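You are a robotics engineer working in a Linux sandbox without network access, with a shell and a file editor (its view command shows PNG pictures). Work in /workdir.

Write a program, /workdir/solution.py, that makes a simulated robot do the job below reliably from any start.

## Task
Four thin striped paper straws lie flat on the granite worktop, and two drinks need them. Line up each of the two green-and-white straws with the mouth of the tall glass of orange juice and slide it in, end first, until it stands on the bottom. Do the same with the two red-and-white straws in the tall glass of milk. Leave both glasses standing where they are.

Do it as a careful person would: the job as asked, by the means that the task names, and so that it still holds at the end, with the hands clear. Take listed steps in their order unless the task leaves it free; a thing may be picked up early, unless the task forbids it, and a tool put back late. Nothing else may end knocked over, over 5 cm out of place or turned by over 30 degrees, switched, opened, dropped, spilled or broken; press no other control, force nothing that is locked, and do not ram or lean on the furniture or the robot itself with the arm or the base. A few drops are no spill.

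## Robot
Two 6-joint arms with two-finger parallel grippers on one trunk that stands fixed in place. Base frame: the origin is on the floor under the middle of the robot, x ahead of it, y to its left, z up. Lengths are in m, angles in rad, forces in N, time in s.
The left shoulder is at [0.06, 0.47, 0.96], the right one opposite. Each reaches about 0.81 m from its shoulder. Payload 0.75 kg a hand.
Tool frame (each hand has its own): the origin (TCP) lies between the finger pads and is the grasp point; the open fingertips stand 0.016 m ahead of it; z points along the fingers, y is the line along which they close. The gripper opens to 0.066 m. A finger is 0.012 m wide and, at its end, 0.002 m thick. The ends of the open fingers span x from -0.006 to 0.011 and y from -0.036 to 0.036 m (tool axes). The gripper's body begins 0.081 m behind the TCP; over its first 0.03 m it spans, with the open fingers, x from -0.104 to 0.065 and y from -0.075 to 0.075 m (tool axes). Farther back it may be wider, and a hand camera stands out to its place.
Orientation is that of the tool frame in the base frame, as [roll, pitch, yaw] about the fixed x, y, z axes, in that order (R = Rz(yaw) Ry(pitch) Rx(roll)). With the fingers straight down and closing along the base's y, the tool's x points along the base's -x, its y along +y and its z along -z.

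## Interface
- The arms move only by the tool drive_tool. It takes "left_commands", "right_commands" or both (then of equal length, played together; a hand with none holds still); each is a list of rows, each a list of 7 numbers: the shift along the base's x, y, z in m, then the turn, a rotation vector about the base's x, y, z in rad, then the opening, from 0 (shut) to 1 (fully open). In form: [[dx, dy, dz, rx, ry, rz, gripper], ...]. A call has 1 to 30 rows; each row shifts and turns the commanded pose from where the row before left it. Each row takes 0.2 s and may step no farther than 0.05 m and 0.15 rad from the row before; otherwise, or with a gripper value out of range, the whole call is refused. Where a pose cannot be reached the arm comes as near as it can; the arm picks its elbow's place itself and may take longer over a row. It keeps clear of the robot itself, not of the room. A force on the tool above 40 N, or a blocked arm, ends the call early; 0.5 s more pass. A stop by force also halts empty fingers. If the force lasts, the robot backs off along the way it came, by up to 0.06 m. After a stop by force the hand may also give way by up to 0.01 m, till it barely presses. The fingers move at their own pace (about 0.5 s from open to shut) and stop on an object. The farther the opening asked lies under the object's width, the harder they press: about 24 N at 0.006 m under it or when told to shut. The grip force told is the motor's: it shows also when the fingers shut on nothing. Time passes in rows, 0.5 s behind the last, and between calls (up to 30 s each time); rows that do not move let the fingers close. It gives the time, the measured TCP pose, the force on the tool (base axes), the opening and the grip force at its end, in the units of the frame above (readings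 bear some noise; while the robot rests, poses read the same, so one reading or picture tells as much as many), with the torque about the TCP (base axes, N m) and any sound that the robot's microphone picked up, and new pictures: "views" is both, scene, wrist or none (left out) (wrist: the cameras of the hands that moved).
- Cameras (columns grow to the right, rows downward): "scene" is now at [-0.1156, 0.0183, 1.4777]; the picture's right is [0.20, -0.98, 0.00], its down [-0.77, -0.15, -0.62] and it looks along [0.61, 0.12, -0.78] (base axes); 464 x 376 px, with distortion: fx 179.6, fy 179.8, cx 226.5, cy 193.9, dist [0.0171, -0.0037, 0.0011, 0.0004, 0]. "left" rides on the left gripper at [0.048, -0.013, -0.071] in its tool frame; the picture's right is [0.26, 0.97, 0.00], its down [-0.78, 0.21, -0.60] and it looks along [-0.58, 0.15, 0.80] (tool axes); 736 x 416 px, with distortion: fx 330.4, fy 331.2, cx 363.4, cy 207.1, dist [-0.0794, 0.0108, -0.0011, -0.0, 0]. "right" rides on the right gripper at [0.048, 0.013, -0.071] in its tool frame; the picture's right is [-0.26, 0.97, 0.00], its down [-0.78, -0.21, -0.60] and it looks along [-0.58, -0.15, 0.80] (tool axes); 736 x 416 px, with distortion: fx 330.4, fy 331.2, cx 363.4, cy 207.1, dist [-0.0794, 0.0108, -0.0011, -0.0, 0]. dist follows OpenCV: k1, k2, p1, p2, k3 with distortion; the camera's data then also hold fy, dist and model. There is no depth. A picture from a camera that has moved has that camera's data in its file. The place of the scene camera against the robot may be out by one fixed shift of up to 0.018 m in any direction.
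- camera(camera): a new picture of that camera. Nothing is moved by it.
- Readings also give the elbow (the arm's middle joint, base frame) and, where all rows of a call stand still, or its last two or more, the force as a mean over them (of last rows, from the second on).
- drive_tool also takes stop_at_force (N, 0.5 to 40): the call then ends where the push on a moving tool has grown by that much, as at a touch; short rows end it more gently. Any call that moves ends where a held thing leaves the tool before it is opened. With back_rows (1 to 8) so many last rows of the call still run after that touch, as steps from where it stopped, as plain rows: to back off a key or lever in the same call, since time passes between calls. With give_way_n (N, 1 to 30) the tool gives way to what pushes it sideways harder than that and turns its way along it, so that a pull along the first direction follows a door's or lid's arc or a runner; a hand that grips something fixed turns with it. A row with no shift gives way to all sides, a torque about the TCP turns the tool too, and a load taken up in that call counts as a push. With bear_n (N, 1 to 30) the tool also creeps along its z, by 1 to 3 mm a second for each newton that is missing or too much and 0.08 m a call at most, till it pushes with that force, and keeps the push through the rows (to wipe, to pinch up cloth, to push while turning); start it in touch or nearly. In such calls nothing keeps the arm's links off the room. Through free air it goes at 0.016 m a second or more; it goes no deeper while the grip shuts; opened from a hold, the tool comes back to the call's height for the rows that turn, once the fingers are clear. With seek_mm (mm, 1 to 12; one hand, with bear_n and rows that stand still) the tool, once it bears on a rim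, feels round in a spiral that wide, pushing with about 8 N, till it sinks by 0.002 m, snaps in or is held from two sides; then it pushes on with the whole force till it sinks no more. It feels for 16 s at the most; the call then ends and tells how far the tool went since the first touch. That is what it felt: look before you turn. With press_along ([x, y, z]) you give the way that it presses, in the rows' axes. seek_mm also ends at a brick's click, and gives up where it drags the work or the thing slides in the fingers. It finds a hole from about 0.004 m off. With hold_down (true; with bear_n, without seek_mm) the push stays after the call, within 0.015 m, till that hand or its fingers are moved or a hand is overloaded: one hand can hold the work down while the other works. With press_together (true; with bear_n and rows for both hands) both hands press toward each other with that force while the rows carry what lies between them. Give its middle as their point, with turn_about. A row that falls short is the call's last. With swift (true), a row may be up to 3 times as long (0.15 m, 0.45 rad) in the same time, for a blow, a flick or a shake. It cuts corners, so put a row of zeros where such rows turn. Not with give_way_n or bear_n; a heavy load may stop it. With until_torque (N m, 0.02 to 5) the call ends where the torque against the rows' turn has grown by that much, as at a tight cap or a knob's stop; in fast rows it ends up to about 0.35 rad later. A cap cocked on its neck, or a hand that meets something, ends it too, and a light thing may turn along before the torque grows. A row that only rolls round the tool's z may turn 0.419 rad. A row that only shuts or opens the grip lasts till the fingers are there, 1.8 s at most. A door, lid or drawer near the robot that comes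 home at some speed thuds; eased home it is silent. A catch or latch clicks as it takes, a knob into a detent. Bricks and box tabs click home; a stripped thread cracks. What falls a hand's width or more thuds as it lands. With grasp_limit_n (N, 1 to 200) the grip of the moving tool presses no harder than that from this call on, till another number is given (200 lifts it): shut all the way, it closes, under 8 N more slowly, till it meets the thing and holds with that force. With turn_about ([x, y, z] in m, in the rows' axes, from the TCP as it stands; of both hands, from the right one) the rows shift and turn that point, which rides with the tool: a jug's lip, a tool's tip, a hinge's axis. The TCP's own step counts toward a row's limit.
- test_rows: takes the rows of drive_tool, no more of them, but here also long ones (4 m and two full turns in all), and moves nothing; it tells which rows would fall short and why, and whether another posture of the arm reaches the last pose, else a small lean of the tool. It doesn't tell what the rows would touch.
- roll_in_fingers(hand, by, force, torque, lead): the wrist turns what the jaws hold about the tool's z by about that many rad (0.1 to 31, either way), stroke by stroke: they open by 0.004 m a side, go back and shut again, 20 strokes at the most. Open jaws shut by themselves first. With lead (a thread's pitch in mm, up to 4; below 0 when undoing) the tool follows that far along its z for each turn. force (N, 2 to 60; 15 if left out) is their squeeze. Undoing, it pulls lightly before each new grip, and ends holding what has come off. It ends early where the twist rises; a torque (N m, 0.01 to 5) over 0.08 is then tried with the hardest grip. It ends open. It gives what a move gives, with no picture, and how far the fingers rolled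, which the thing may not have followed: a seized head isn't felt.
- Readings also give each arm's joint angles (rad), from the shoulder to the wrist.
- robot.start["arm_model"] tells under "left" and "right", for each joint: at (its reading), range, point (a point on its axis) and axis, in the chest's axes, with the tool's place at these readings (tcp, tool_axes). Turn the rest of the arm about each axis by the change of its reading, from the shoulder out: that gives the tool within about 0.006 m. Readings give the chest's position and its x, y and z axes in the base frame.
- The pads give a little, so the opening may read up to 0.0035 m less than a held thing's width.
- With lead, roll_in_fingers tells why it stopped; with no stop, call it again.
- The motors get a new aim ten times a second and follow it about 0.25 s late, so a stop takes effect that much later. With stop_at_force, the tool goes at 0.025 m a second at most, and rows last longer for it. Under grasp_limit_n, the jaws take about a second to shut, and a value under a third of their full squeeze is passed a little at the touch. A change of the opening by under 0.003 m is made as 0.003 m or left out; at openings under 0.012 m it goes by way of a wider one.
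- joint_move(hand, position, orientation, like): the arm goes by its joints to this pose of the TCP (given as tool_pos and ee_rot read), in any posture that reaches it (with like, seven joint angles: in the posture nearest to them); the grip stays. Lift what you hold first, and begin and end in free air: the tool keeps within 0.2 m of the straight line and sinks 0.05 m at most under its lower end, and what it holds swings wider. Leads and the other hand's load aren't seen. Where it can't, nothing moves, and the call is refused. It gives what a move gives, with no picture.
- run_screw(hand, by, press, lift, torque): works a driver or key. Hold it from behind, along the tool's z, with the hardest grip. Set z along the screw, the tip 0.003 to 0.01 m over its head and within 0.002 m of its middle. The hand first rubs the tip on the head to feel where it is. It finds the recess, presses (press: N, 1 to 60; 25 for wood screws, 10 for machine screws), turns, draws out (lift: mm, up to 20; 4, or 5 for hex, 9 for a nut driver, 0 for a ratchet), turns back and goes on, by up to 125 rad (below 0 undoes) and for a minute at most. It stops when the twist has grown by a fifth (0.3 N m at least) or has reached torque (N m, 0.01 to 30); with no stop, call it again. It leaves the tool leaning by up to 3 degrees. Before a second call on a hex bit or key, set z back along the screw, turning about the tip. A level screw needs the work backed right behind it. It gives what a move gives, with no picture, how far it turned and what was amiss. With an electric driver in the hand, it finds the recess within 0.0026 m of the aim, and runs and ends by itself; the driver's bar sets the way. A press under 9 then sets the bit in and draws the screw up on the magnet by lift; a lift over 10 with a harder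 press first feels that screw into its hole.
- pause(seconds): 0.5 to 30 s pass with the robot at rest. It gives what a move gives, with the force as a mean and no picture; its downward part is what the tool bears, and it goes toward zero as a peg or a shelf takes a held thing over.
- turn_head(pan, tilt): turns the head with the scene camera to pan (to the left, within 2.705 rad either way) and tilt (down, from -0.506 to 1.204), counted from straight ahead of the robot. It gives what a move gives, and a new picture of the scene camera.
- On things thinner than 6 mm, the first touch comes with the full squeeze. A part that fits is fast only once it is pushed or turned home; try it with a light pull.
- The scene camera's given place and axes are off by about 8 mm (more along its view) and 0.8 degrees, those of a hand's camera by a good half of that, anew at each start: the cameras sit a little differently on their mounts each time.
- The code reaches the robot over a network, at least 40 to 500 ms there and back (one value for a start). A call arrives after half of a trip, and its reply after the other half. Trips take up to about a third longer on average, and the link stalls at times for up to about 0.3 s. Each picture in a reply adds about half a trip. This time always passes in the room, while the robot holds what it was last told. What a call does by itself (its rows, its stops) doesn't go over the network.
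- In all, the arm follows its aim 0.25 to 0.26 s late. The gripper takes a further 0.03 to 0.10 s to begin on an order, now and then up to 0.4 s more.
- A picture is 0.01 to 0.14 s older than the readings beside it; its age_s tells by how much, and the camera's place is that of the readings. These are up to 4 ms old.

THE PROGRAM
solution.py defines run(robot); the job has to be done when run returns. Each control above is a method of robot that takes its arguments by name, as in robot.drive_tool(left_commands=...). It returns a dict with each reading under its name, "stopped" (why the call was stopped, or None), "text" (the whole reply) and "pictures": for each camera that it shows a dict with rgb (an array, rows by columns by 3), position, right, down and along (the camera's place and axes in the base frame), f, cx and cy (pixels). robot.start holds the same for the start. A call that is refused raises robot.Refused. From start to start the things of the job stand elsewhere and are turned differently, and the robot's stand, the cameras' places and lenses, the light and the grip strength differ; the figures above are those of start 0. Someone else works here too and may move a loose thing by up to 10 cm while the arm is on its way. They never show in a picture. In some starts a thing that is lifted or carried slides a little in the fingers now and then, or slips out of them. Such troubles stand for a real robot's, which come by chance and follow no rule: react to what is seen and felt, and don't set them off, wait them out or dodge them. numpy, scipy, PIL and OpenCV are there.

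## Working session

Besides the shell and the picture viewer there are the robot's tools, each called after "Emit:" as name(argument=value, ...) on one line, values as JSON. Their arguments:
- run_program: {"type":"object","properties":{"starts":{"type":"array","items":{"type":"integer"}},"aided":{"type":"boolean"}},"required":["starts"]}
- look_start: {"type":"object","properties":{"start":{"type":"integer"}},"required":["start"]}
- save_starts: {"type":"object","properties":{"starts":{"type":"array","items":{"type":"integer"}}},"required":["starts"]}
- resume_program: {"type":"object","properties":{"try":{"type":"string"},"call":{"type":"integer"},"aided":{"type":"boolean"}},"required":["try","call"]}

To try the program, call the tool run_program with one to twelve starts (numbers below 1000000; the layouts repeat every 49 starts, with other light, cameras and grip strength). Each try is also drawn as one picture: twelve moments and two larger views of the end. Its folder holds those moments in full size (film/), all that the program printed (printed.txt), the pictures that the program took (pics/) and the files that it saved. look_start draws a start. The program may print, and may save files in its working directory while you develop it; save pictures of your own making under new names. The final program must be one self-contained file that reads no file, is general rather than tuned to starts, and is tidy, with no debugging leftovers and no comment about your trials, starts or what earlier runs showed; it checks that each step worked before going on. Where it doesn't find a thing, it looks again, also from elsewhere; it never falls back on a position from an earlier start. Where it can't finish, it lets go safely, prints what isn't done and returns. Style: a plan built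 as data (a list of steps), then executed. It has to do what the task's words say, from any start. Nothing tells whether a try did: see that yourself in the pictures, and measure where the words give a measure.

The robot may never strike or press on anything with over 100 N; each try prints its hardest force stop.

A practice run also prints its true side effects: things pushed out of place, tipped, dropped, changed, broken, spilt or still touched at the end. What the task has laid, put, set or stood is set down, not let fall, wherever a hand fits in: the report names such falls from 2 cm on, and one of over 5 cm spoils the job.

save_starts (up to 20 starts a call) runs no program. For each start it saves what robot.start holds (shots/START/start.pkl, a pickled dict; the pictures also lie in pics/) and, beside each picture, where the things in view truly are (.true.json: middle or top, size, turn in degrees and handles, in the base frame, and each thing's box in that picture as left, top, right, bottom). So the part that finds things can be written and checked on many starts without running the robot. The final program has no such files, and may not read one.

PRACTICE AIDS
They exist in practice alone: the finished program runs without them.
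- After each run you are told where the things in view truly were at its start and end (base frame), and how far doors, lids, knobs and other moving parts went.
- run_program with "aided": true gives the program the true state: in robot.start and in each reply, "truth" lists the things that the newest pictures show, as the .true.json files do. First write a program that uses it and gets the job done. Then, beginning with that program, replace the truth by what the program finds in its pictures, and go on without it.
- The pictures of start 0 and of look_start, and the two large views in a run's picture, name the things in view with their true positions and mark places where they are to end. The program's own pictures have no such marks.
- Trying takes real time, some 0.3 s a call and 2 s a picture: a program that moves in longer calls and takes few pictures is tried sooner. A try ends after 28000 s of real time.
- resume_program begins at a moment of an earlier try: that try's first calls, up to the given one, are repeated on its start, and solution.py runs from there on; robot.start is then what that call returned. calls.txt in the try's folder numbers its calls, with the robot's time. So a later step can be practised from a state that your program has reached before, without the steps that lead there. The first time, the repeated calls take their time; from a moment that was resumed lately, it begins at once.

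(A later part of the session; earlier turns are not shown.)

```bash
cd /workdir; cat > dump.py <<'E'
import json,glob,pickle,numpy as np
for s in range(49):
    try: st=pickle.load(open(f'shots/{s}/start.pkl','rb'))
    except: continue
    th={}
    for c in ['scene','left','right']:
        for t in json.load(open(f'shots/{s}/pics/000_{c}.true.json'))['things']:
            k=(t['name'],tuple(t.get('centre',t.get('top'))))
            th[k]=t
    print(s, 'L',st['left_tool_pos'],'R',st['right_tool_pos'],st['head pan, tilt'],st['chest position'], st['pictures']['scene']['rgb'].shape, st['pictures']['left']['rgb'].shape)
    print('   straws',[(t['centre'][0],t['centre'][1],t['centre'][2],t['yaw'],t['size'][0],t['size'][1]) for k,t in th.items() if k[0]=='paper straw'])
    print('   glasses',[(t['centre'],t['size']) for k,t in th.items() if k[0]=='tall glass'], set(k[0] for k in th)-{'paper straw','tall glass','glass'})
E
python3 dump.py
```

```text
0 L [0.304, 0.1825, 1.1004] R [0.2767, -0.086, 1.0997] [0.199, 0.901] [-0.0, 0.0001, 0.9598] (376, 464, 3) (416, 736, 3)
   straws [(0.55, 0.25, 0.903, -90.0, 0.197, 0.006), (0.458, 0.277, 0.903, 126.0, 0.197, 0.006), (0.355, -0.049, 0.903, -107.0, 0.197, 0.006), (0.604, -0.235, 0.903, -162.0, 0.197, 0.006)]
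   glasses [([0.446, -0.035, 0.975], [0.064, 0.062, 0.15]), ([0.612, 0.198, 0.975], [0.064, 0.062, 0.15])] {'top island storage unit drawer'}
1 L [0.2848, 0.0558, 1.0994] R [0.3066, -0.1776, 1.1] [-0.405, 0.99] [-0.0, -0.0001, 0.9602] (376, 464, 3) (416, 736, 3)
   straws [(0.381, 0.133, 0.903, 173.0, 0.197, 0.006), (0.327, 0.049, 0.903, -20.0, 0.197, 0.006), (0.374, -0.251, 0.903, -94.0, 0.197, 0.006), (0.601, -0.175, 0.903, 84.0, 0.197, 0.006)]
   glasses [([0.421, -0.053, 0.975], [0.064, 0.062, 0.15]), ([0.554, 0.013, 0.975], [0.064, 0.062, 0.15])] {'kitchen timer', 'dial', 'top island storage unit drawer'}
2 L [0.3043, 0.1816, 1.1009] R [0.2652, -0.1175, 1.1007] [0.086, 0.757] [-0.0001, 0.0, 0.96] (376, 464, 3) (416, 736, 3)
   straws [(0.481, 0.298, 0.903, -108.0, 0.197, 0.006), (0.328, 0.165, 0.903, -52.0, 0.197, 0.006), (0.446, -0.073, 0.903, -5.0, 0.197, 0.006), (0.404, -0.177, 0.903, 7.0, 0.197, 0.006)]
   glasses [([0.552, 0.028, 0.975], [0.064, 0.062, 0.15]), ([0.658, -0.063, 0.975], [0.064, 0.062, 0.15])] {'kitchen timer', 'dial', 'top island storage unit drawer'}
3 L [0.2936, 0.7511, 1.0898] R [0.2841, -0.0609, 1.0994] [0.049, 0.628] [-0.0, -0.0001, 0.96] (376, 464, 3) (416, 736, 3)
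   straws [(0.55, 0.31, 0.903, -9.0, 0.197, 0.006), (0.531, 0.196, 0.903, 150.0, 0.197, 0.006), (0.341, -0.025, 0.903, 85.0, 0.197, 0.006), (0.459, -0.208, 0.903, 100.0, 0.197, 0.006)]
   glasses [([0.522, 0.046, 0.975], [0.064, 0.062, 0.15]), ([0.634, 0.077, 0.975], [0.064, 0.062, 0.15])] {'kitchen timer', 'dial', 'top island storage unit drawer'}
4 L [0.3407, 0.7043, 1.0855] R [0.2671, -0.1136, 1.1002] [-0.08, 0.883] [0.0001, -0.0, 0.96] (376, 464, 3) (416, 736, 3)
   straws [(0.471, 0.28, 0.903, 60.0, 0.197, 0.006), (0.463, -0.004, 0.903, 89.0, 0.197, 0.006), (0.389, -0.237, 0.903, 64.0, 0.197, 0.006), (0.486, -0.319, 0.903, -96.0, 0.197, 0.006)]
   glasses [([0.661, -0.041, 0.975], [0.064, 0.062, 0.15])] {'top island utensil unit drawer', 'top island storage unit drawer'}
5 L [0.2903, 0.203, 1.1406] R [0.282, -0.0689, 1.0999] [0.236, 0.768] [0.0001, 0.0001, 0.96] (376, 464, 3) (416, 736, 3)
   straws [(0.511, 0.3, 0.903, 88.0, 0.197, 0.006), (0.38, 0.285, 0.903, -152.0, 0.197, 0.006), (0.342, -0.131, 0.903, 14.0, 0.197, 0.006), (0.387, -0.017, 0.903, -149.0, 0.197, 0.006)]
   glasses [([0.582, -0.053, 0.975], [0.064, 0.062, 0.15]), ([0.634, 0.137, 0.975], [0.064, 0.062, 0.15])] {'kitchen timer', 'dial', 'top island storage unit drawer'}
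6 L [0.3123, 0.1669, 1.132] R [0.2712, -0.1032, 1.0996] [0.185, 0.768] [-0.0, 0.0001, 0.9599] (376, 464, 3) (416, 736, 3)
   straws [(0.439, 0.28, 0.903, -93.0, 0.197, 0.006), (0.556, 0.269, 0.903, 85.0, 0.197, 0.006), (0.393, -0.106, 0.903, 58.0, 0.197, 0.006), (0.515, -0.254, 0.903, -20.0, 0.197, 0.006)]
   glasses [([0.604, -0.069, 0.975], [0.064, 0.062, 0.15]), ([0.627, 0.049, 0.975], [0.064, 0.062, 0.15])] {'top island storage unit drawer'}
7 L [0.2818, 0.0701, 1.0998] R [0.3049, -0.1803, 1.1005] [0.093, 0.771] [0.0, -0.0001, 0.96] (376, 464, 3) (416, 736, 3)
   straws [(0.429, 0.18, 0.903, -178.0, 0.197, 0.006), (0.358, 0.103, 0.903, 13.0, 0.197, 0.006), (0.387, -0.214, 0.903, -43.0, 0.197, 0.006), (0.633, -0.241, 0.903, 81.0, 0.197, 0.006)]
   glasses [([0.588, 0.021, 0.975], [0.064, 0.062, 0.15]), ([0.651, -0.082, 0.975], [0.064, 0.062, 0.15])] {'kitchen timer', 'dial', 'top island storage unit drawer'}
8 L [0.2638, 0.1214, 1.1007] R [0.2676, -0.1123, 1.1322] [-0.009, 0.836] [0.0, 0.0, 0.9601] (376, 464, 3) (416, 736, 3)
   straws [(0.508, 0.178, 0.903, -98.0, 0.197, 0.006), (0.402, 0.104, 0.903, -122.0, 0.197, 0.006), (0.537, -0.185, 0.903, 66.0, 0.197, 0.006), (0.633, -0.127, 0.903, -76.0, 0.197, 0.006)]
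   glasses [([0.513, -0.029, 0.975], [0.064, 0.062, 0.15]), ([0.619, 0.117, 0.975], [0.064, 0.062, 0.15])] {'dial', 'top island storage unit drawer'}
9 L [0.3091, 0.1744, 1.1327] R [0.2739, -0.0932, 1.0998] [0.188, 0.684] [-0.0001, -0.0001, 0.96] (376, 464, 3) (416, 736, 3)
   straws [(0.378, 0.261, 0.903, 109.0, 0.197, 0.006), (0.534, 0.209, 0.903, -130.0, 0.197, 0.006), (0.379, -0.032, 0.903, -162.0, 0.197, 0.006), (0.529, -0.193, 0.903, -89.0, 0.197, 0.006)]
   glasses [([0.483, 0.075, 0.975], [0.064, 0.062, 0.15]), ([0.591, 0.013, 0.975], [0.064, 0.062, 0.15])] {'kitchen timer', 'dial', 'top island storage unit drawer'}
10 L [0.2492, 0.6612, 1.1266] R [0.2781, -0.0833, 1.1289] [-0.019, 0.754] [0.0001, 0.0001, 0.9601] (376, 464, 3) (416, 736, 3)
   straws [(0.535, 0.266, 0.903, 1.0, 0.197, 0.006), (0.378, 0.126, 0.903, -140.0, 0.197, 0.006), (0.33, -0.077, 0.903, -155.0, 0.197, 0.006), (0.534, -0.247, 0.903, -93.0, 0.197, 0.006)]
   glasses [([0.54, 0.016, 0.975], [0.064, 0.062, 0.15]), ([0.651, 0.038, 0.975], [0.064, 0.062, 0.15])] {'top island storage unit drawer'}
11 L [0.309, 0.175, 1.1379] R [0.2769, -0.0883, 1.1225] [-0.091, 0.782] [-0.0001, 0.0002, 0.9599] (376, 464, 3) (416, 736, 3)
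   straws [(0.471, 0.262, 0.903, -89.0, 0.197, 0.006), (0.415, 0.145, 0.903, -76.0, 0.197, 0.006), (0.417, -0.062, 0.903, 109.0, 0.197, 0.006), (0.585, -0.227, 0.903, -22.0, 0.197, 0.006)]
   glasses [([0.577, 0.122, 0.975], [0.064, 0.062, 0.15]), ([0.627, -0.125, 0.975], [0.064, 0.062, 0.15])] {'top island storage unit drawer'}
12 L [0.3141, 0.7326, 1.088] R [0.2814, -0.0707, 1.0992] [-0.131, 0.679] [0.0, -0.0001, 0.9598] (376, 464, 3) (416, 736, 3)
   straws [(0.619, 0.166, 0.903, -162.0, 0.197, 0.006), (0.386, 0.122, 0.903, 110.0, 0.197, 0.006), (0.42, -0.05, 0.903, -174.0, 0.197, 0.006), (0.45, -0.181, 0.903, 25.0, 0.197, 0.006)]
   glasses [([0.495, 0.029, 0.975], [0.064, 0.062, 0.15]), ([0.666, 0.078, 0.975], [0.064, 0.062, 0.15])] {'top island storage unit drawer'}
13 L [0.3021, 0.7438, 1.0869] R [0.2775, -0.0854, 1.1234] [-0.04, 0.663] [0.0, -0.0002, 0.9601] (376, 464, 3) (416, 736, 3)
   straws [(0.5, 0.25, 0.903, -90.0, 0.197, 0.006), (0.383, 0.287, 0.903, -130.0, 0.197, 0.006), (0.373, -0.053, 0.903, -73.0, 0.197, 0.006), (0.57, -0.183, 0.903, 17.0, 0.197, 0.006)]
   glasses [([0.556, 0.076, 0.975], [0.064, 0.062, 0.15]), ([0.598, -0.079, 0.975], [0.064, 0.062, 0.15])] {'top island utensil unit drawer', 'top island storage unit drawer'}
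14 L [0.3044, 0.1817, 1.1463] R [0.2678, -0.1112, 1.1005] [-0.002, 0.716] [0.0001, -0.0001, 0.9601] (376, 464, 3) (416, 736, 3)
   straws [(0.369, 0.269, 0.903, 81.0, 0.197, 0.006), (0.343, 0.105, 0.903, -9.0, 0.197, 0.006), (0.363, -0.033, 0.903, -26.0, 0.197, 0.006), (0.463, -0.251, 0.903, -85.0, 0.197, 0.006)]
   glasses [([0.514, 0.152, 0.975], [0.064, 0.062, 0.15]), ([0.571, -0.007, 0.975], [0.064, 0.062, 0.15])] {'kitchen timer', 'dial', 'top island storage unit drawer'}
15 L [0.3404, 0.7049, 1.0865] R [0.3114, -0.1683, 1.1008] [0.091, 0.766] [-0.0002, -0.0, 0.9597] (376, 464, 3) (416, 736, 3)
   straws [(0.566, 0.113, 0.903, -8.0, 0.197, 0.006), (0.347, 0.211, 0.903, -88.0, 0.197, 0.006), (0.344, -0.083, 0.903, 152.0, 0.197, 0.006), (0.556, -0.251, 0.903, 7.0, 0.197, 0.006)]
   glasses [([0.485, -0.009, 0.975], [0.064, 0.062, 0.15]), ([0.664, -0.133, 0.975], [0.064, 0.062, 0.15])] {'mango', 'top island storage unit drawer', 'top island utensil unit drawer', 'kitchen timer', 'dial', 'carrot'}
16 L [0.263, 0.1236, 1.1003] R [0.2789, -0.0796, 1.1001] [0.206, 0.941] [-0.0, 0.0002, 0.9601] (376, 464, 3) (416, 736, 3)
   straws [(0.431, 0.321, 0.903, -70.0, 0.197, 0.006), (0.328, 0.253, 0.903, -90.0, 0.197, 0.006), (0.348, -0.186, 0.903, 175.0, 0.197, 0.006), (0.429, -0.263, 0.903, -3.0, 0.197, 0.006)]
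   glasses [([0.574, 0.208, 0.975], [0.064, 0.062, 0.15]), ([0.625, -0.025, 0.975], [0.064, 0.062, 0.15])] {'kitchen timer', 'dial', 'top island storage unit drawer'}
17 L [0.3057, 0.1799, 1.1002] R [0.2773, -0.0846, 1.0997] [0.061, 0.579] [-0.0001, -0.0001, 0.9601] (376, 464, 3) (416, 736, 3)
   straws [(0.469, 0.192, 0.903, -92.0, 0.197, 0.006), (0.417, 0.289, 0.903, -103.0, 0.197, 0.006), (0.381, 0.001, 0.903, 100.0, 0.197, 0.006), (0.51, -0.307, 0.903, -82.0, 0.197, 0.006)]
   glasses [([0.474, -0.077, 0.975], [0.064, 0.062, 0.15]), ([0.562, 0.135, 0.975], [0.064, 0.062, 0.15])] {'kitchen timer', 'dial', 'top island storage unit drawer'}
18 L [0.3039, 0.7418, 1.086] R [0.2773, -0.0854, 1.0992] [0.096, 0.599] [-0.0, 0.0001, 0.96] (376, 464, 3) (416, 736, 3)
   straws [(0.524, 0.205, 0.903, -61.0, 0.197, 0.006), (0.396, 0.308, 0.903, -107.0, 0.197, 0.006), (0.339, -0.129, 0.903, -96.0, 0.197, 0.006), (0.385, -0.142, 0.903, -86.0, 0.197, 0.006)]
   glasses [([0.421, 0.019, 0.975], [0.064, 0.062, 0.15]), ([0.524, -0.025, 0.975], [0.064, 0.062, 0.15])] {'kitchen timer', 'top island utensil unit drawer', 'dial', 'top island storage unit drawer'}
19 L [0.2729, 0.0988, 1.1236] R [0.2618, -0.1247, 1.1001] [-0.175, 0.775] [0.0001, 0.0001, 0.9602] (376, 464, 3) (416, 736, 3)
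   straws [(0.486, 0.193, 0.903, -125.0, 0.197, 0.006), (0.319, 0.178, 0.903, -114.0, 0.197, 0.006), (0.337, -0.109, 0.903, 165.0, 0.197, 0.006), (0.449, -0.23, 0.903, -9.0, 0.197, 0.006)]
   glasses [([0.585, -0.08, 0.975], [0.064, 0.062, 0.15]), ([0.61, 0.153, 0.975], [0.064, 0.062, 0.15])] {'kitchen timer', 'dial', 'top island storage unit drawer'}
20 L [0.3406, 0.7048, 1.0884] R [0.2721, -0.1003, 1.1283] [-0.126, 0.895] [-0.0, -0.0, 0.9599] (376, 464, 3) (416, 736, 3)
   straws [(0.512, 0.17, 0.903, -91.0, 0.197, 0.006), (0.436, 0.122, 0.903, -69.0, 0.197, 0.006), (0.385, -0.204, 0.903, -69.0, 0.197, 0.006), (0.539, -0.283, 0.903, 62.0, 0.197, 0.006)]
   glasses [([0.486, -0.069, 0.975], [0.064, 0.062, 0.15])] {'top island storage unit drawer'}
21 L [0.2786, 0.0802, 1.0994] R [0.316, -0.1606, 1.0998] [0.005, 0.623] [0.0002, 0.0001, 0.9599] (376, 464, 3) (416, 736, 3)
   straws [(0.514, 0.031, 0.903, 4.0, 0.197, 0.006), (0.325, 0.118, 0.903, 76.0, 0.197, 0.006), (0.347, -0.122, 0.903, 88.0, 0.197, 0.006), (0.583, -0.308, 0.903, -170.0, 0.197, 0.006)]
   glasses [([0.434, -0.08, 0.975], [0.064, 0.062, 0.15]), ([0.636, -0.097, 0.975], [0.064, 0.062, 0.15])] {'kitchen timer', 'dial', 'top island storage unit drawer'}
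22 L [0.2861, 0.2085, 1.1508] R [0.2798, -0.0749, 1.1001] [0.281, 0.656] [0.0, 0.0001, 0.9601] (376, 464, 3) (416, 736, 3)
   straws [(0.48, 0.318, 0.903, -97.0, 0.197, 0.006), (0.406, 0.313, 0.903, -94.0, 0.197, 0.006), (0.401, 0.006, 0.903, -69.0, 0.197, 0.006), (0.614, -0.157, 0.903, 133.0, 0.197, 0.006)]
   glasses [([0.586, 0.051, 0.975], [0.064, 0.062, 0.15]), ([0.62, 0.219, 0.975], [0.064, 0.062, 0.15])] {'kitchen timer', 'dial', 'top island storage unit drawer'}
23 L [0.3071, 0.739, 1.0875] R [0.2761, -0.0893, 1.0995] [0.211, 0.789] [-0.0001, 0.0, 0.9599] (376, 464, 3) (416, 736, 3)
   straws [(0.5, 0.25, 0.903, -90.0, 0.197, 0.006), (0.352, 0.28, 0.903, -163.0, 0.197, 0.006), (0.387, 0.012, 0.903, 81.0, 0.197, 0.006), (0.406, -0.248, 0.903, 10.0, 0.197, 0.006)]
   glasses [([0.52, -0.01, 0.975], [0.064, 0.062, 0.15]), ([0.658, -0.06, 0.975], [0.064, 0.062, 0.15])] {'top island utensil unit drawer', 'dial', 'top island storage unit drawer'}
24 L [0.3028, 0.1834, 1.101] R [0.2707, -0.1042, 1.0995] [0.134, 0.824] [0.0001, -0.0, 0.9599] (376, 464, 3) (416, 736, 3)
   straws [(0.377, 0.263, 0.903, -91.0, 0.197, 0.006), (0.301, 0.191, 0.903, 110.0, 0.197, 0.006), (0.529, -0.099, 0.903, 179.0, 0.197, 0.006), (0.576, -0.149, 0.903, -176.0, 0.197, 0.006)]
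   glasses [([0.608, 0.106, 0.975], [0.064, 0.062, 0.15]), ([0.638, -0.026, 0.975], [0.064, 0.062, 0.15])] {'kitchen timer', 'dial', 'top island storage unit drawer'}
25 L [0.338, 0.7072, 1.0848] R [0.2647, -0.1178, 1.1009] [0.019, 0.829] [0.0001, -0.0, 0.9599] (376, 464, 3) (416, 736, 3)
   straws [(0.6, 0.183, 0.903, 174.0, 0.197, 0.006), (0.347, 0.177, 0.903, -111.0, 0.197, 0.006), (0.492, -0.155, 0.903, -139.0, 0.197, 0.006), (0.528, -0.324, 0.903, 44.0, 0.197, 0.006)]
   glasses [([0.658, -0.079, 0.975], [0.064, 0.062, 0.15]), ([0.643, 0.059, 0.975], [0.064, 0.062, 0.15])] {'top island utensil unit drawer', 'top island storage unit drawer'}
26 L [0.2797, 0.079, 1.0998] R [0.3438, -0.2388, 1.1009] [-0.08, 0.869] [-0.0, -0.0, 0.9599] (376, 464, 3) (416, 736, 3)
   straws [(0.384, 0.174, 0.903, 93.0, 0.197, 0.006), (0.38, -0.036, 0.903, -17.0, 0.197, 0.006), (0.397, -0.188, 0.903, 139.0, 0.197, 0.006), (0.46, -0.39, 0.903, 129.0, 0.197, 0.006)]
   glasses [([0.595, 0.07, 0.975], [0.064, 0.062, 0.15]), ([0.672, -0.173, 0.975], [0.064, 0.062, 0.15])] {'kitchen timer', 'dial', 'top island storage unit drawer'}
27 L [0.2632, 0.1233, 1.1385] R [0.2701, -0.1051, 1.1006] [-0.138, 0.721] [0.0001, 0.0002, 0.96] (376, 464, 3) (416, 736, 3)
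   straws [(0.532, 0.154, 0.903, -176.0, 0.197, 0.006), (0.323, 0.222, 0.903, 111.0, 0.197, 0.006), (0.293, -0.123, 0.903, 102.0, 0.197, 0.006), (0.432, -0.281, 0.903, 94.0, 0.197, 0.006)]
   glasses [([0.469, 0.094, 0.975], [0.064, 0.062, 0.15]), ([0.512, 0.003, 0.975], [0.064, 0.062, 0.15])] {'dial', 'top island storage unit drawer'}
28 L [0.3048, 0.1813, 1.1003] R [0.2709, -0.1037, 1.0997] [0.131, 0.707] [-0.0001, -0.0, 0.9599] (376, 464, 3) (416, 736, 3)
   straws [(0.489, 0.232, 0.903, -156.0, 0.197, 0.006), (0.306, 0.191, 0.903, 111.0, 0.197, 0.006), (0.468, -0.005, 0.903, -2.0, 0.197, 0.006), (0.478, -0.232, 0.903, -146.0, 0.197, 0.006)]
   glasses [([0.414, 0.089, 0.975], [0.064, 0.062, 0.15]), ([0.616, -0.014, 0.975], [0.064, 0.062, 0.15])] {'kitchen timer', 'dial', 'top island storage unit drawer'}
29 L [0.3479, 0.6951, 1.0866] R [0.2976, -0.1926, 1.1007] [-0.047, 0.681] [-0.0001, 0.0, 0.9599] (376, 464, 3) (416, 736, 3)
   straws [(0.539, 0.255, 0.903, -103.0, 0.197, 0.006), (0.395, 0.057, 0.903, -131.0, 0.197, 0.006), (0.443, -0.132, 0.903, 156.0, 0.197, 0.006), (0.412, -0.268, 0.903, 175.0, 0.197, 0.006)]
   glasses [([0.596, -0.17, 0.975], [0.064, 0.062, 0.15]), ([0.571, 0.009, 0.975], [0.064, 0.062, 0.15])] {'kitchen timer', 'top island utensil unit drawer', 'dial', 'top island storage unit drawer'}
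30 L [0.3082, 0.1755, 1.1009] R [0.2808, -0.072, 1.0994] [-0.052, 0.682] [-0.0001, 0.0001, 0.9598] (376, 464, 3) (416, 736, 3)
   straws [(0.504, 0.177, 0.903, 90.0, 0.197, 0.006), (0.308, 0.218, 0.903, -64.0, 0.197, 0.006), (0.406, -0.084, 0.903, 123.0, 0.197, 0.006), (0.441, -0.25, 0.903, -26.0, 0.197, 0.006)]
   glasses [([0.62, 0.13, 0.975], [0.064, 0.062, 0.15]), ([0.612, 0.039, 0.975], [0.064, 0.062, 0.15])] {'kitchen timer', 'dial', 'top island storage unit drawer'}
31 L [0.3081, 0.1745, 1.1011] R [0.2742, -0.0949, 1.0999] [0.119, 0.614] [0.0, -0.0, 0.9601] (376, 464, 3) (416, 736, 3)
   straws [(0.511, 0.231, 0.903, 114.0, 0.197, 0.006), (0.515, 0.057, 0.903, 39.0, 0.197, 0.006), (0.46, -0.119, 0.903, -38.0, 0.197, 0.006), (0.596, -0.235, 0.903, 11.0, 0.197, 0.006)]
   glasses [([0.675, 0.147, 0.975], [0.064, 0.062, 0.15]), ([0.658, -0.026, 0.975], [0.064, 0.062, 0.15])] set()
32 L [0.3105, 0.1719, 1.1289] R [0.2722, -0.1007, 1.1001] [0.031, 0.686] [0.0001, 0.0001, 0.96] (376, 464, 3) (416, 736, 3)
   straws [(0.555, 0.247, 0.903, 18.0, 0.197, 0.006), (0.371, 0.111, 0.903, 28.0, 0.197, 0.006), (0.354, -0.115, 0.903, -85.0, 0.197, 0.006), (0.507, -0.115, 0.903, -20.0, 0.197, 0.006)]
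   glasses [([0.594, 0.163, 0.975], [0.064, 0.062, 0.15]), ([0.586, 0.006, 0.975], [0.064, 0.062, 0.15])] {'kitchen timer', 'dial', 'top island storage unit drawer'}
33 L [0.2923, 0.2005, 1.145] R [0.2878, -0.0391, 1.0983] [0.068, 0.885] [0.0001, -0.0001, 0.9599] (376, 464, 3) (416, 736, 3)
   straws [(0.55, 0.3, 0.903, -90.0, 0.197, 0.006), (0.496, 0.209, 0.903, 108.0, 0.197, 0.006), (0.41, 0.025, 0.903, -36.0, 0.197, 0.006), (0.411, -0.17, 0.903, 38.0, 0.197, 0.006)]
   glasses [([0.618, -0.005, 0.975], [0.064, 0.062, 0.15]), ([0.625, 0.173, 0.975], [0.064, 0.062, 0.15])] {'top island storage unit drawer'}
34 L [0.2699, 0.1081, 1.1331] R [0.2732, -0.0967, 1.0995] [-0.014, 0.674] [0.0002, 0.0001, 0.9601] (376, 464, 3) (416, 736, 3)
   straws [(0.474, 0.242, 0.903, 101.0, 0.197, 0.006), (0.336, 0.265, 0.903, -104.0, 0.197, 0.006), (0.312, -0.196, 0.903, 82.0, 0.197, 0.006), (0.509, -0.211, 0.903, -167.0, 0.197, 0.006)]
   glasses [([0.557, -0.093, 0.975], [0.064, 0.062, 0.15]), ([0.594, 0.094, 0.975], [0.064, 0.062, 0.15])] {'kitchen timer', 'dial', 'top island storage unit drawer'}
35 L [0.3023, 0.7433, 1.0887] R [0.2751, -0.0923, 1.1294] [0.098, 0.801] [-0.0001, 0.0, 0.9599] (376, 464, 3) (416, 736, 3)
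   straws [(0.588, 0.199, 0.903, -179.0, 0.197, 0.006), (0.41, 0.191, 0.903, 70.0, 0.197, 0.006), (0.409, -0.012, 0.903, -66.0, 0.197, 0.006), (0.479, -0.21, 0.903, 111.0, 0.197, 0.006)]
   glasses [([0.603, 0.004, 0.975], [0.064, 0.062, 0.15]), ([0.612, 0.133, 0.975], [0.064, 0.062, 0.15])] {'top island storage unit drawer'}
36 L [0.2653, 0.1167, 1.1005] R [0.2749, -0.0922, 1.1295] [0.054, 0.773] [-0.0001, -0.0001, 0.9601] (376, 464, 3) (416, 736, 3)
   straws [(0.382, 0.304, 0.903, 156.0, 0.197, 0.006), (0.389, 0.134, 0.903, 156.0, 0.197, 0.006), (0.382, -0.131, 0.903, -159.0, 0.197, 0.006), (0.507, -0.291, 0.903, 111.0, 0.197, 0.006)]
   glasses [([0.447, -0.003, 0.975], [0.064, 0.062, 0.15]), ([0.584, 0.047, 0.975], [0.064, 0.062, 0.15])] {'dial', 'top island storage unit drawer'}
37 L [0.2911, 0.7529, 1.0864] R [0.2837, -0.0596, 1.0992] [0.037, 0.927] [-0.0001, -0.0001, 0.9599] (376, 464, 3) (416, 736, 3)
   straws [(0.522, 0.185, 0.903, -76.0, 0.197, 0.006), (0.419, 0.289, 0.903, 53.0, 0.197, 0.006), (0.445, -0.023, 0.903, 64.0, 0.197, 0.006), (0.389, -0.221, 0.903, 150.0, 0.197, 0.006)]
   glasses [([0.549, -0.021, 0.975], [0.064, 0.062, 0.15]), ([0.617, 0.196, 0.975], [0.064, 0.062, 0.15])] {'top island utensil unit drawer', 'dial', 'top island storage unit drawer'}
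38 L [0.2895, 0.7474, 1.0979] R [0.2759, -0.0898, 1.0996] [0.045, 0.834] [-0.0001, 0.0001, 0.96] (376, 464, 3) (416, 736, 3)
   straws [(0.5, 0.3, 0.903, -90.0, 0.197, 0.006), (0.441, 0.277, 0.903, -103.0, 0.197, 0.006), (0.345, -0.111, 0.903, 106.0, 0.197, 0.006), (0.453, -0.179, 0.903, -93.0, 0.197, 0.006)]
   glasses [([0.581, -0.049, 0.975], [0.064, 0.062, 0.15]), ([0.607, 0.151, 0.975], [0.064, 0.062, 0.15])] {'kitchen timer', 'dial', 'top island storage unit drawer'}
39 L [0.3154, 0.1628, 1.1001] R [0.2743, -0.0938, 1.1] [-0.009, 0.67] [0.0001, -0.0001, 0.9599] (376, 464, 3) (416, 736, 3)
   straws [(0.495, 0.274, 0.903, -91.0, 0.197, 0.006), (0.404, 0.126, 0.903, 163.0, 0.197, 0.006), (0.335, -0.158, 0.903, -90.0, 0.197, 0.006), (0.539, -0.167, 0.903, 52.0, 0.197, 0.006)]
   glasses [([0.404, 0.004, 0.975], [0.064, 0.062, 0.15]), ([0.645, 0.011, 0.975], [0.064, 0.062, 0.15])] {'kitchen timer', 'dial', 'top island storage unit drawer'}
40 L [0.2703, 0.1057, 1.1001] R [0.2713, -0.1012, 1.0995] [0.094, 0.991] [0.0, 0.0002, 0.9599] (376, 464, 3) (416, 736, 3)
   straws [(0.385, 0.23, 0.903, 93.0, 0.197, 0.006), (0.438, 0.23, 0.903, -84.0, 0.197, 0.006), (0.35, -0.207, 0.903, 7.0, 0.197, 0.006), (0.564, -0.196, 0.903, 179.0, 0.197, 0.006)]
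   glasses [([0.399, 0.064, 0.975], [0.064, 0.062, 0.15]), ([0.548, -0.043, 0.975], [0.064, 0.062, 0.15])] {'dial', 'top island storage unit drawer'}
41 L [0.2686, 0.1112, 1.1359] R [0.2685, -0.1106, 1.1219] [0.14, 0.833] [0.0001, -0.0002, 0.9602] (376, 464, 3) (416, 736, 3)
   straws [(0.389, 0.223, 0.903, 105.0, 0.197, 0.006), (0.36, 0.005, 0.903, 31.0, 0.197, 0.006), (0.382, -0.16, 0.903, -94.0, 0.197, 0.006), (0.522, -0.238, 0.903, 0.0, 0.197, 0.006)]
   glasses [([0.51, -0.045, 0.975], [0.064, 0.062, 0.15]), ([0.541, 0.046, 0.975], [0.064, 0.062, 0.15])] {'top island storage unit drawer'}
42 L [0.3411, 0.7039, 1.0876] R [0.2613, -0.1258, 1.1346] [0.168, 0.979] [-0.0002, -0.0001, 0.96] (376, 464, 3) (416, 736, 3)
   straws [(0.56, 0.241, 0.903, 174.0, 0.197, 0.006), (0.362, 0.089, 0.903, -159.0, 0.197, 0.006), (0.465, -0.227, 0.903, -2.0, 0.197, 0.006), (0.5, -0.18, 0.903, 0.0, 0.197, 0.006)]
   glasses [([0.427, -0.12, 0.975], [0.064, 0.062, 0.15]), ([0.577, 0.039, 0.975], [0.064, 0.062, 0.15])] {'top island storage unit drawer', 'banana peel', 'carrot end', 'top island utensil unit drawer', 'dial', 'carrot'}
43 L [0.2655, 0.1184, 1.0998] R [0.2683, -0.1101, 1.1001] [-0.133, 0.702] [-0.0, -0.0001, 0.9601] (376, 464, 3) (416, 736, 3)
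   straws [(0.478, 0.252, 0.903, -88.0, 0.197, 0.006), (0.375, 0.149, 0.903, 118.0, 0.197, 0.006), (0.444, -0.164, 0.903, 143.0, 0.197, 0.006), (0.431, -0.282, 0.903, -156.0, 0.197, 0.006)]
   glasses [([0.438, -0.033, 0.975], [0.064, 0.062, 0.15]), ([0.479, 0.098, 0.975], [0.064, 0.062, 0.15])] {'top island storage unit drawer'}
44 L [0.3134, 0.7335, 1.0859] R [0.2694, -0.1075, 1.1004] [0.119, 0.941] [0.0001, -0.0001, 0.9599] (376, 464, 3) (416, 736, 3)
   straws [(0.55, 0.25, 0.903, -90.0, 0.197, 0.006), (0.507, 0.196, 0.903, -81.0, 0.197, 0.006), (0.419, -0.093, 0.903, 17.0, 0.197, 0.006), (0.463, -0.267, 0.903, 44.0, 0.197, 0.006)]
   glasses [([0.52, -0.003, 0.975], [0.064, 0.062, 0.15]), ([0.595, 0.09, 0.975], [0.064, 0.062, 0.15])] {'top island storage unit drawer'}
45 L [0.2956, 0.196, 1.1009] R [0.284, -0.0594, 1.0991] [0.124, 0.937] [0.0001, -0.0, 0.9601] (376, 464, 3) (416, 736, 3)
   straws [(0.439, 0.374, 0.903, 131.0, 0.197, 0.006), (0.382, 0.142, 0.903, 100.0, 0.197, 0.006), (0.338, -0.101, 0.903, 100.0, 0.197, 0.006), (0.449, -0.3, 0.903, -131.0, 0.197, 0.006)]
   glasses [([0.489, 0.227, 0.975], [0.064, 0.062, 0.15]), ([0.584, 0.045, 0.975], [0.064, 0.062, 0.15])] {'dial', 'top island storage unit drawer'}
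46 L [0.2726, 0.1008, 1.1311] R [0.2685, -0.1094, 1.1001] [0.084, 0.719] [-0.0001, 0.0, 0.9601] (376, 464, 3) (416, 736, 3)
   straws [(0.48, 0.116, 0.903, 90.0, 0.197, 0.006), (0.345, 0.245, 0.903, 52.0, 0.197, 0.006), (0.322, -0.195, 0.903, -58.0, 0.197, 0.006), (0.592, -0.232, 0.903, -178.0, 0.197, 0.006)]
   glasses [([0.516, -0.033, 0.975], [0.064, 0.062, 0.15]), ([0.602, 0.056, 0.975], [0.064, 0.062, 0.15])] {'dial', 'top island storage unit drawer'}
47 L [0.3097, 0.1734, 1.1406] R [0.2821, -0.0683, 1.0993] [-0.019, 0.764] [-0.0001, -0.0001, 0.9601] (376, 464, 3) (416, 736, 3)
   straws [(0.529, 0.355, 0.903, 103.0, 0.197, 0.006), (0.392, 0.134, 0.903, -69.0, 0.197, 0.006), (0.41, -0.023, 0.903, 163.0, 0.197, 0.006), (0.568, -0.203, 0.903, 8.0, 0.197, 0.006)]
   glasses [([0.57, 0.074, 0.975], [0.064, 0.062, 0.15]), ([0.68, 0.185, 0.975], [0.064, 0.062, 0.15])] {'top island storage unit drawer'}
48 L [0.2589, 0.1313, 1.1361] R [0.2797, -0.0763, 1.1272] [-0.044, 0.665] [0.0001, 0.0002, 0.9599] (376, 464, 3) (416, 736, 3)
   straws [(0.552, 0.19, 0.903, 23.0, 0.197, 0.006), (0.356, 0.285, 0.903, -140.0, 0.197, 0.006), (0.437, 0.019, 0.903, -82.0, 0.197, 0.006), (0.452, -0.276, 0.903, -120.0, 0.197, 0.006)]
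   glasses [([0.538, -0.115, 0.975], [0.064, 0.062, 0.15]), ([0.526, 0.045, 0.975], [0.064, 0.062, 0.15])] {'dial', 'top island storage unit drawer'}
```

```bash
cd /workdir; cat > mont.py <<'E'
import pickle,numpy as np,cv2,sys
def mont(ims,cols):
    h=max(i.shape[0] for i in ims);w=max(i.shape[1] for i in ims)
    rows=(len(ims)+cols-1)//cols
    M=np.zeros((rows*h,cols*w,3),np.uint8)
    for k,i in enumerate(ims):
        M[(k//cols)*h:(k//cols)*h+i.shape[0],(k%cols)*w:(k%cols)*w+i.shape[1]]=i
    return M
if __name__=='__main__':
    ims=[]
    for s in [1,3,4,8,15,20]:
        st=pickle.load(open(f'shots/{s}/start.pkl','rb'))
        im=st['pictures']['scene']['rgb'][20:260,80:400]
        ims.append(cv2.resize(im,None,fx=2.2,fy=2.2,interpolation=cv2.INTER_CUBIC)[...,::-1])
    cv2.imwrite('/tmp/m.png',mont(ims,2))
    ims=[]
    for s in [1,2,8,14]:
        st=pickle.load(open(f'shots/{s}/start.pkl','rb'))
        ims+= [st['pictures'][c]['rgb'][...,::-1] for c in ['right','left']]
    cv2.imwrite('/tmp/m2.png',mont(ims,2))
E
python3 mont.py
```

```text
(no output)
```

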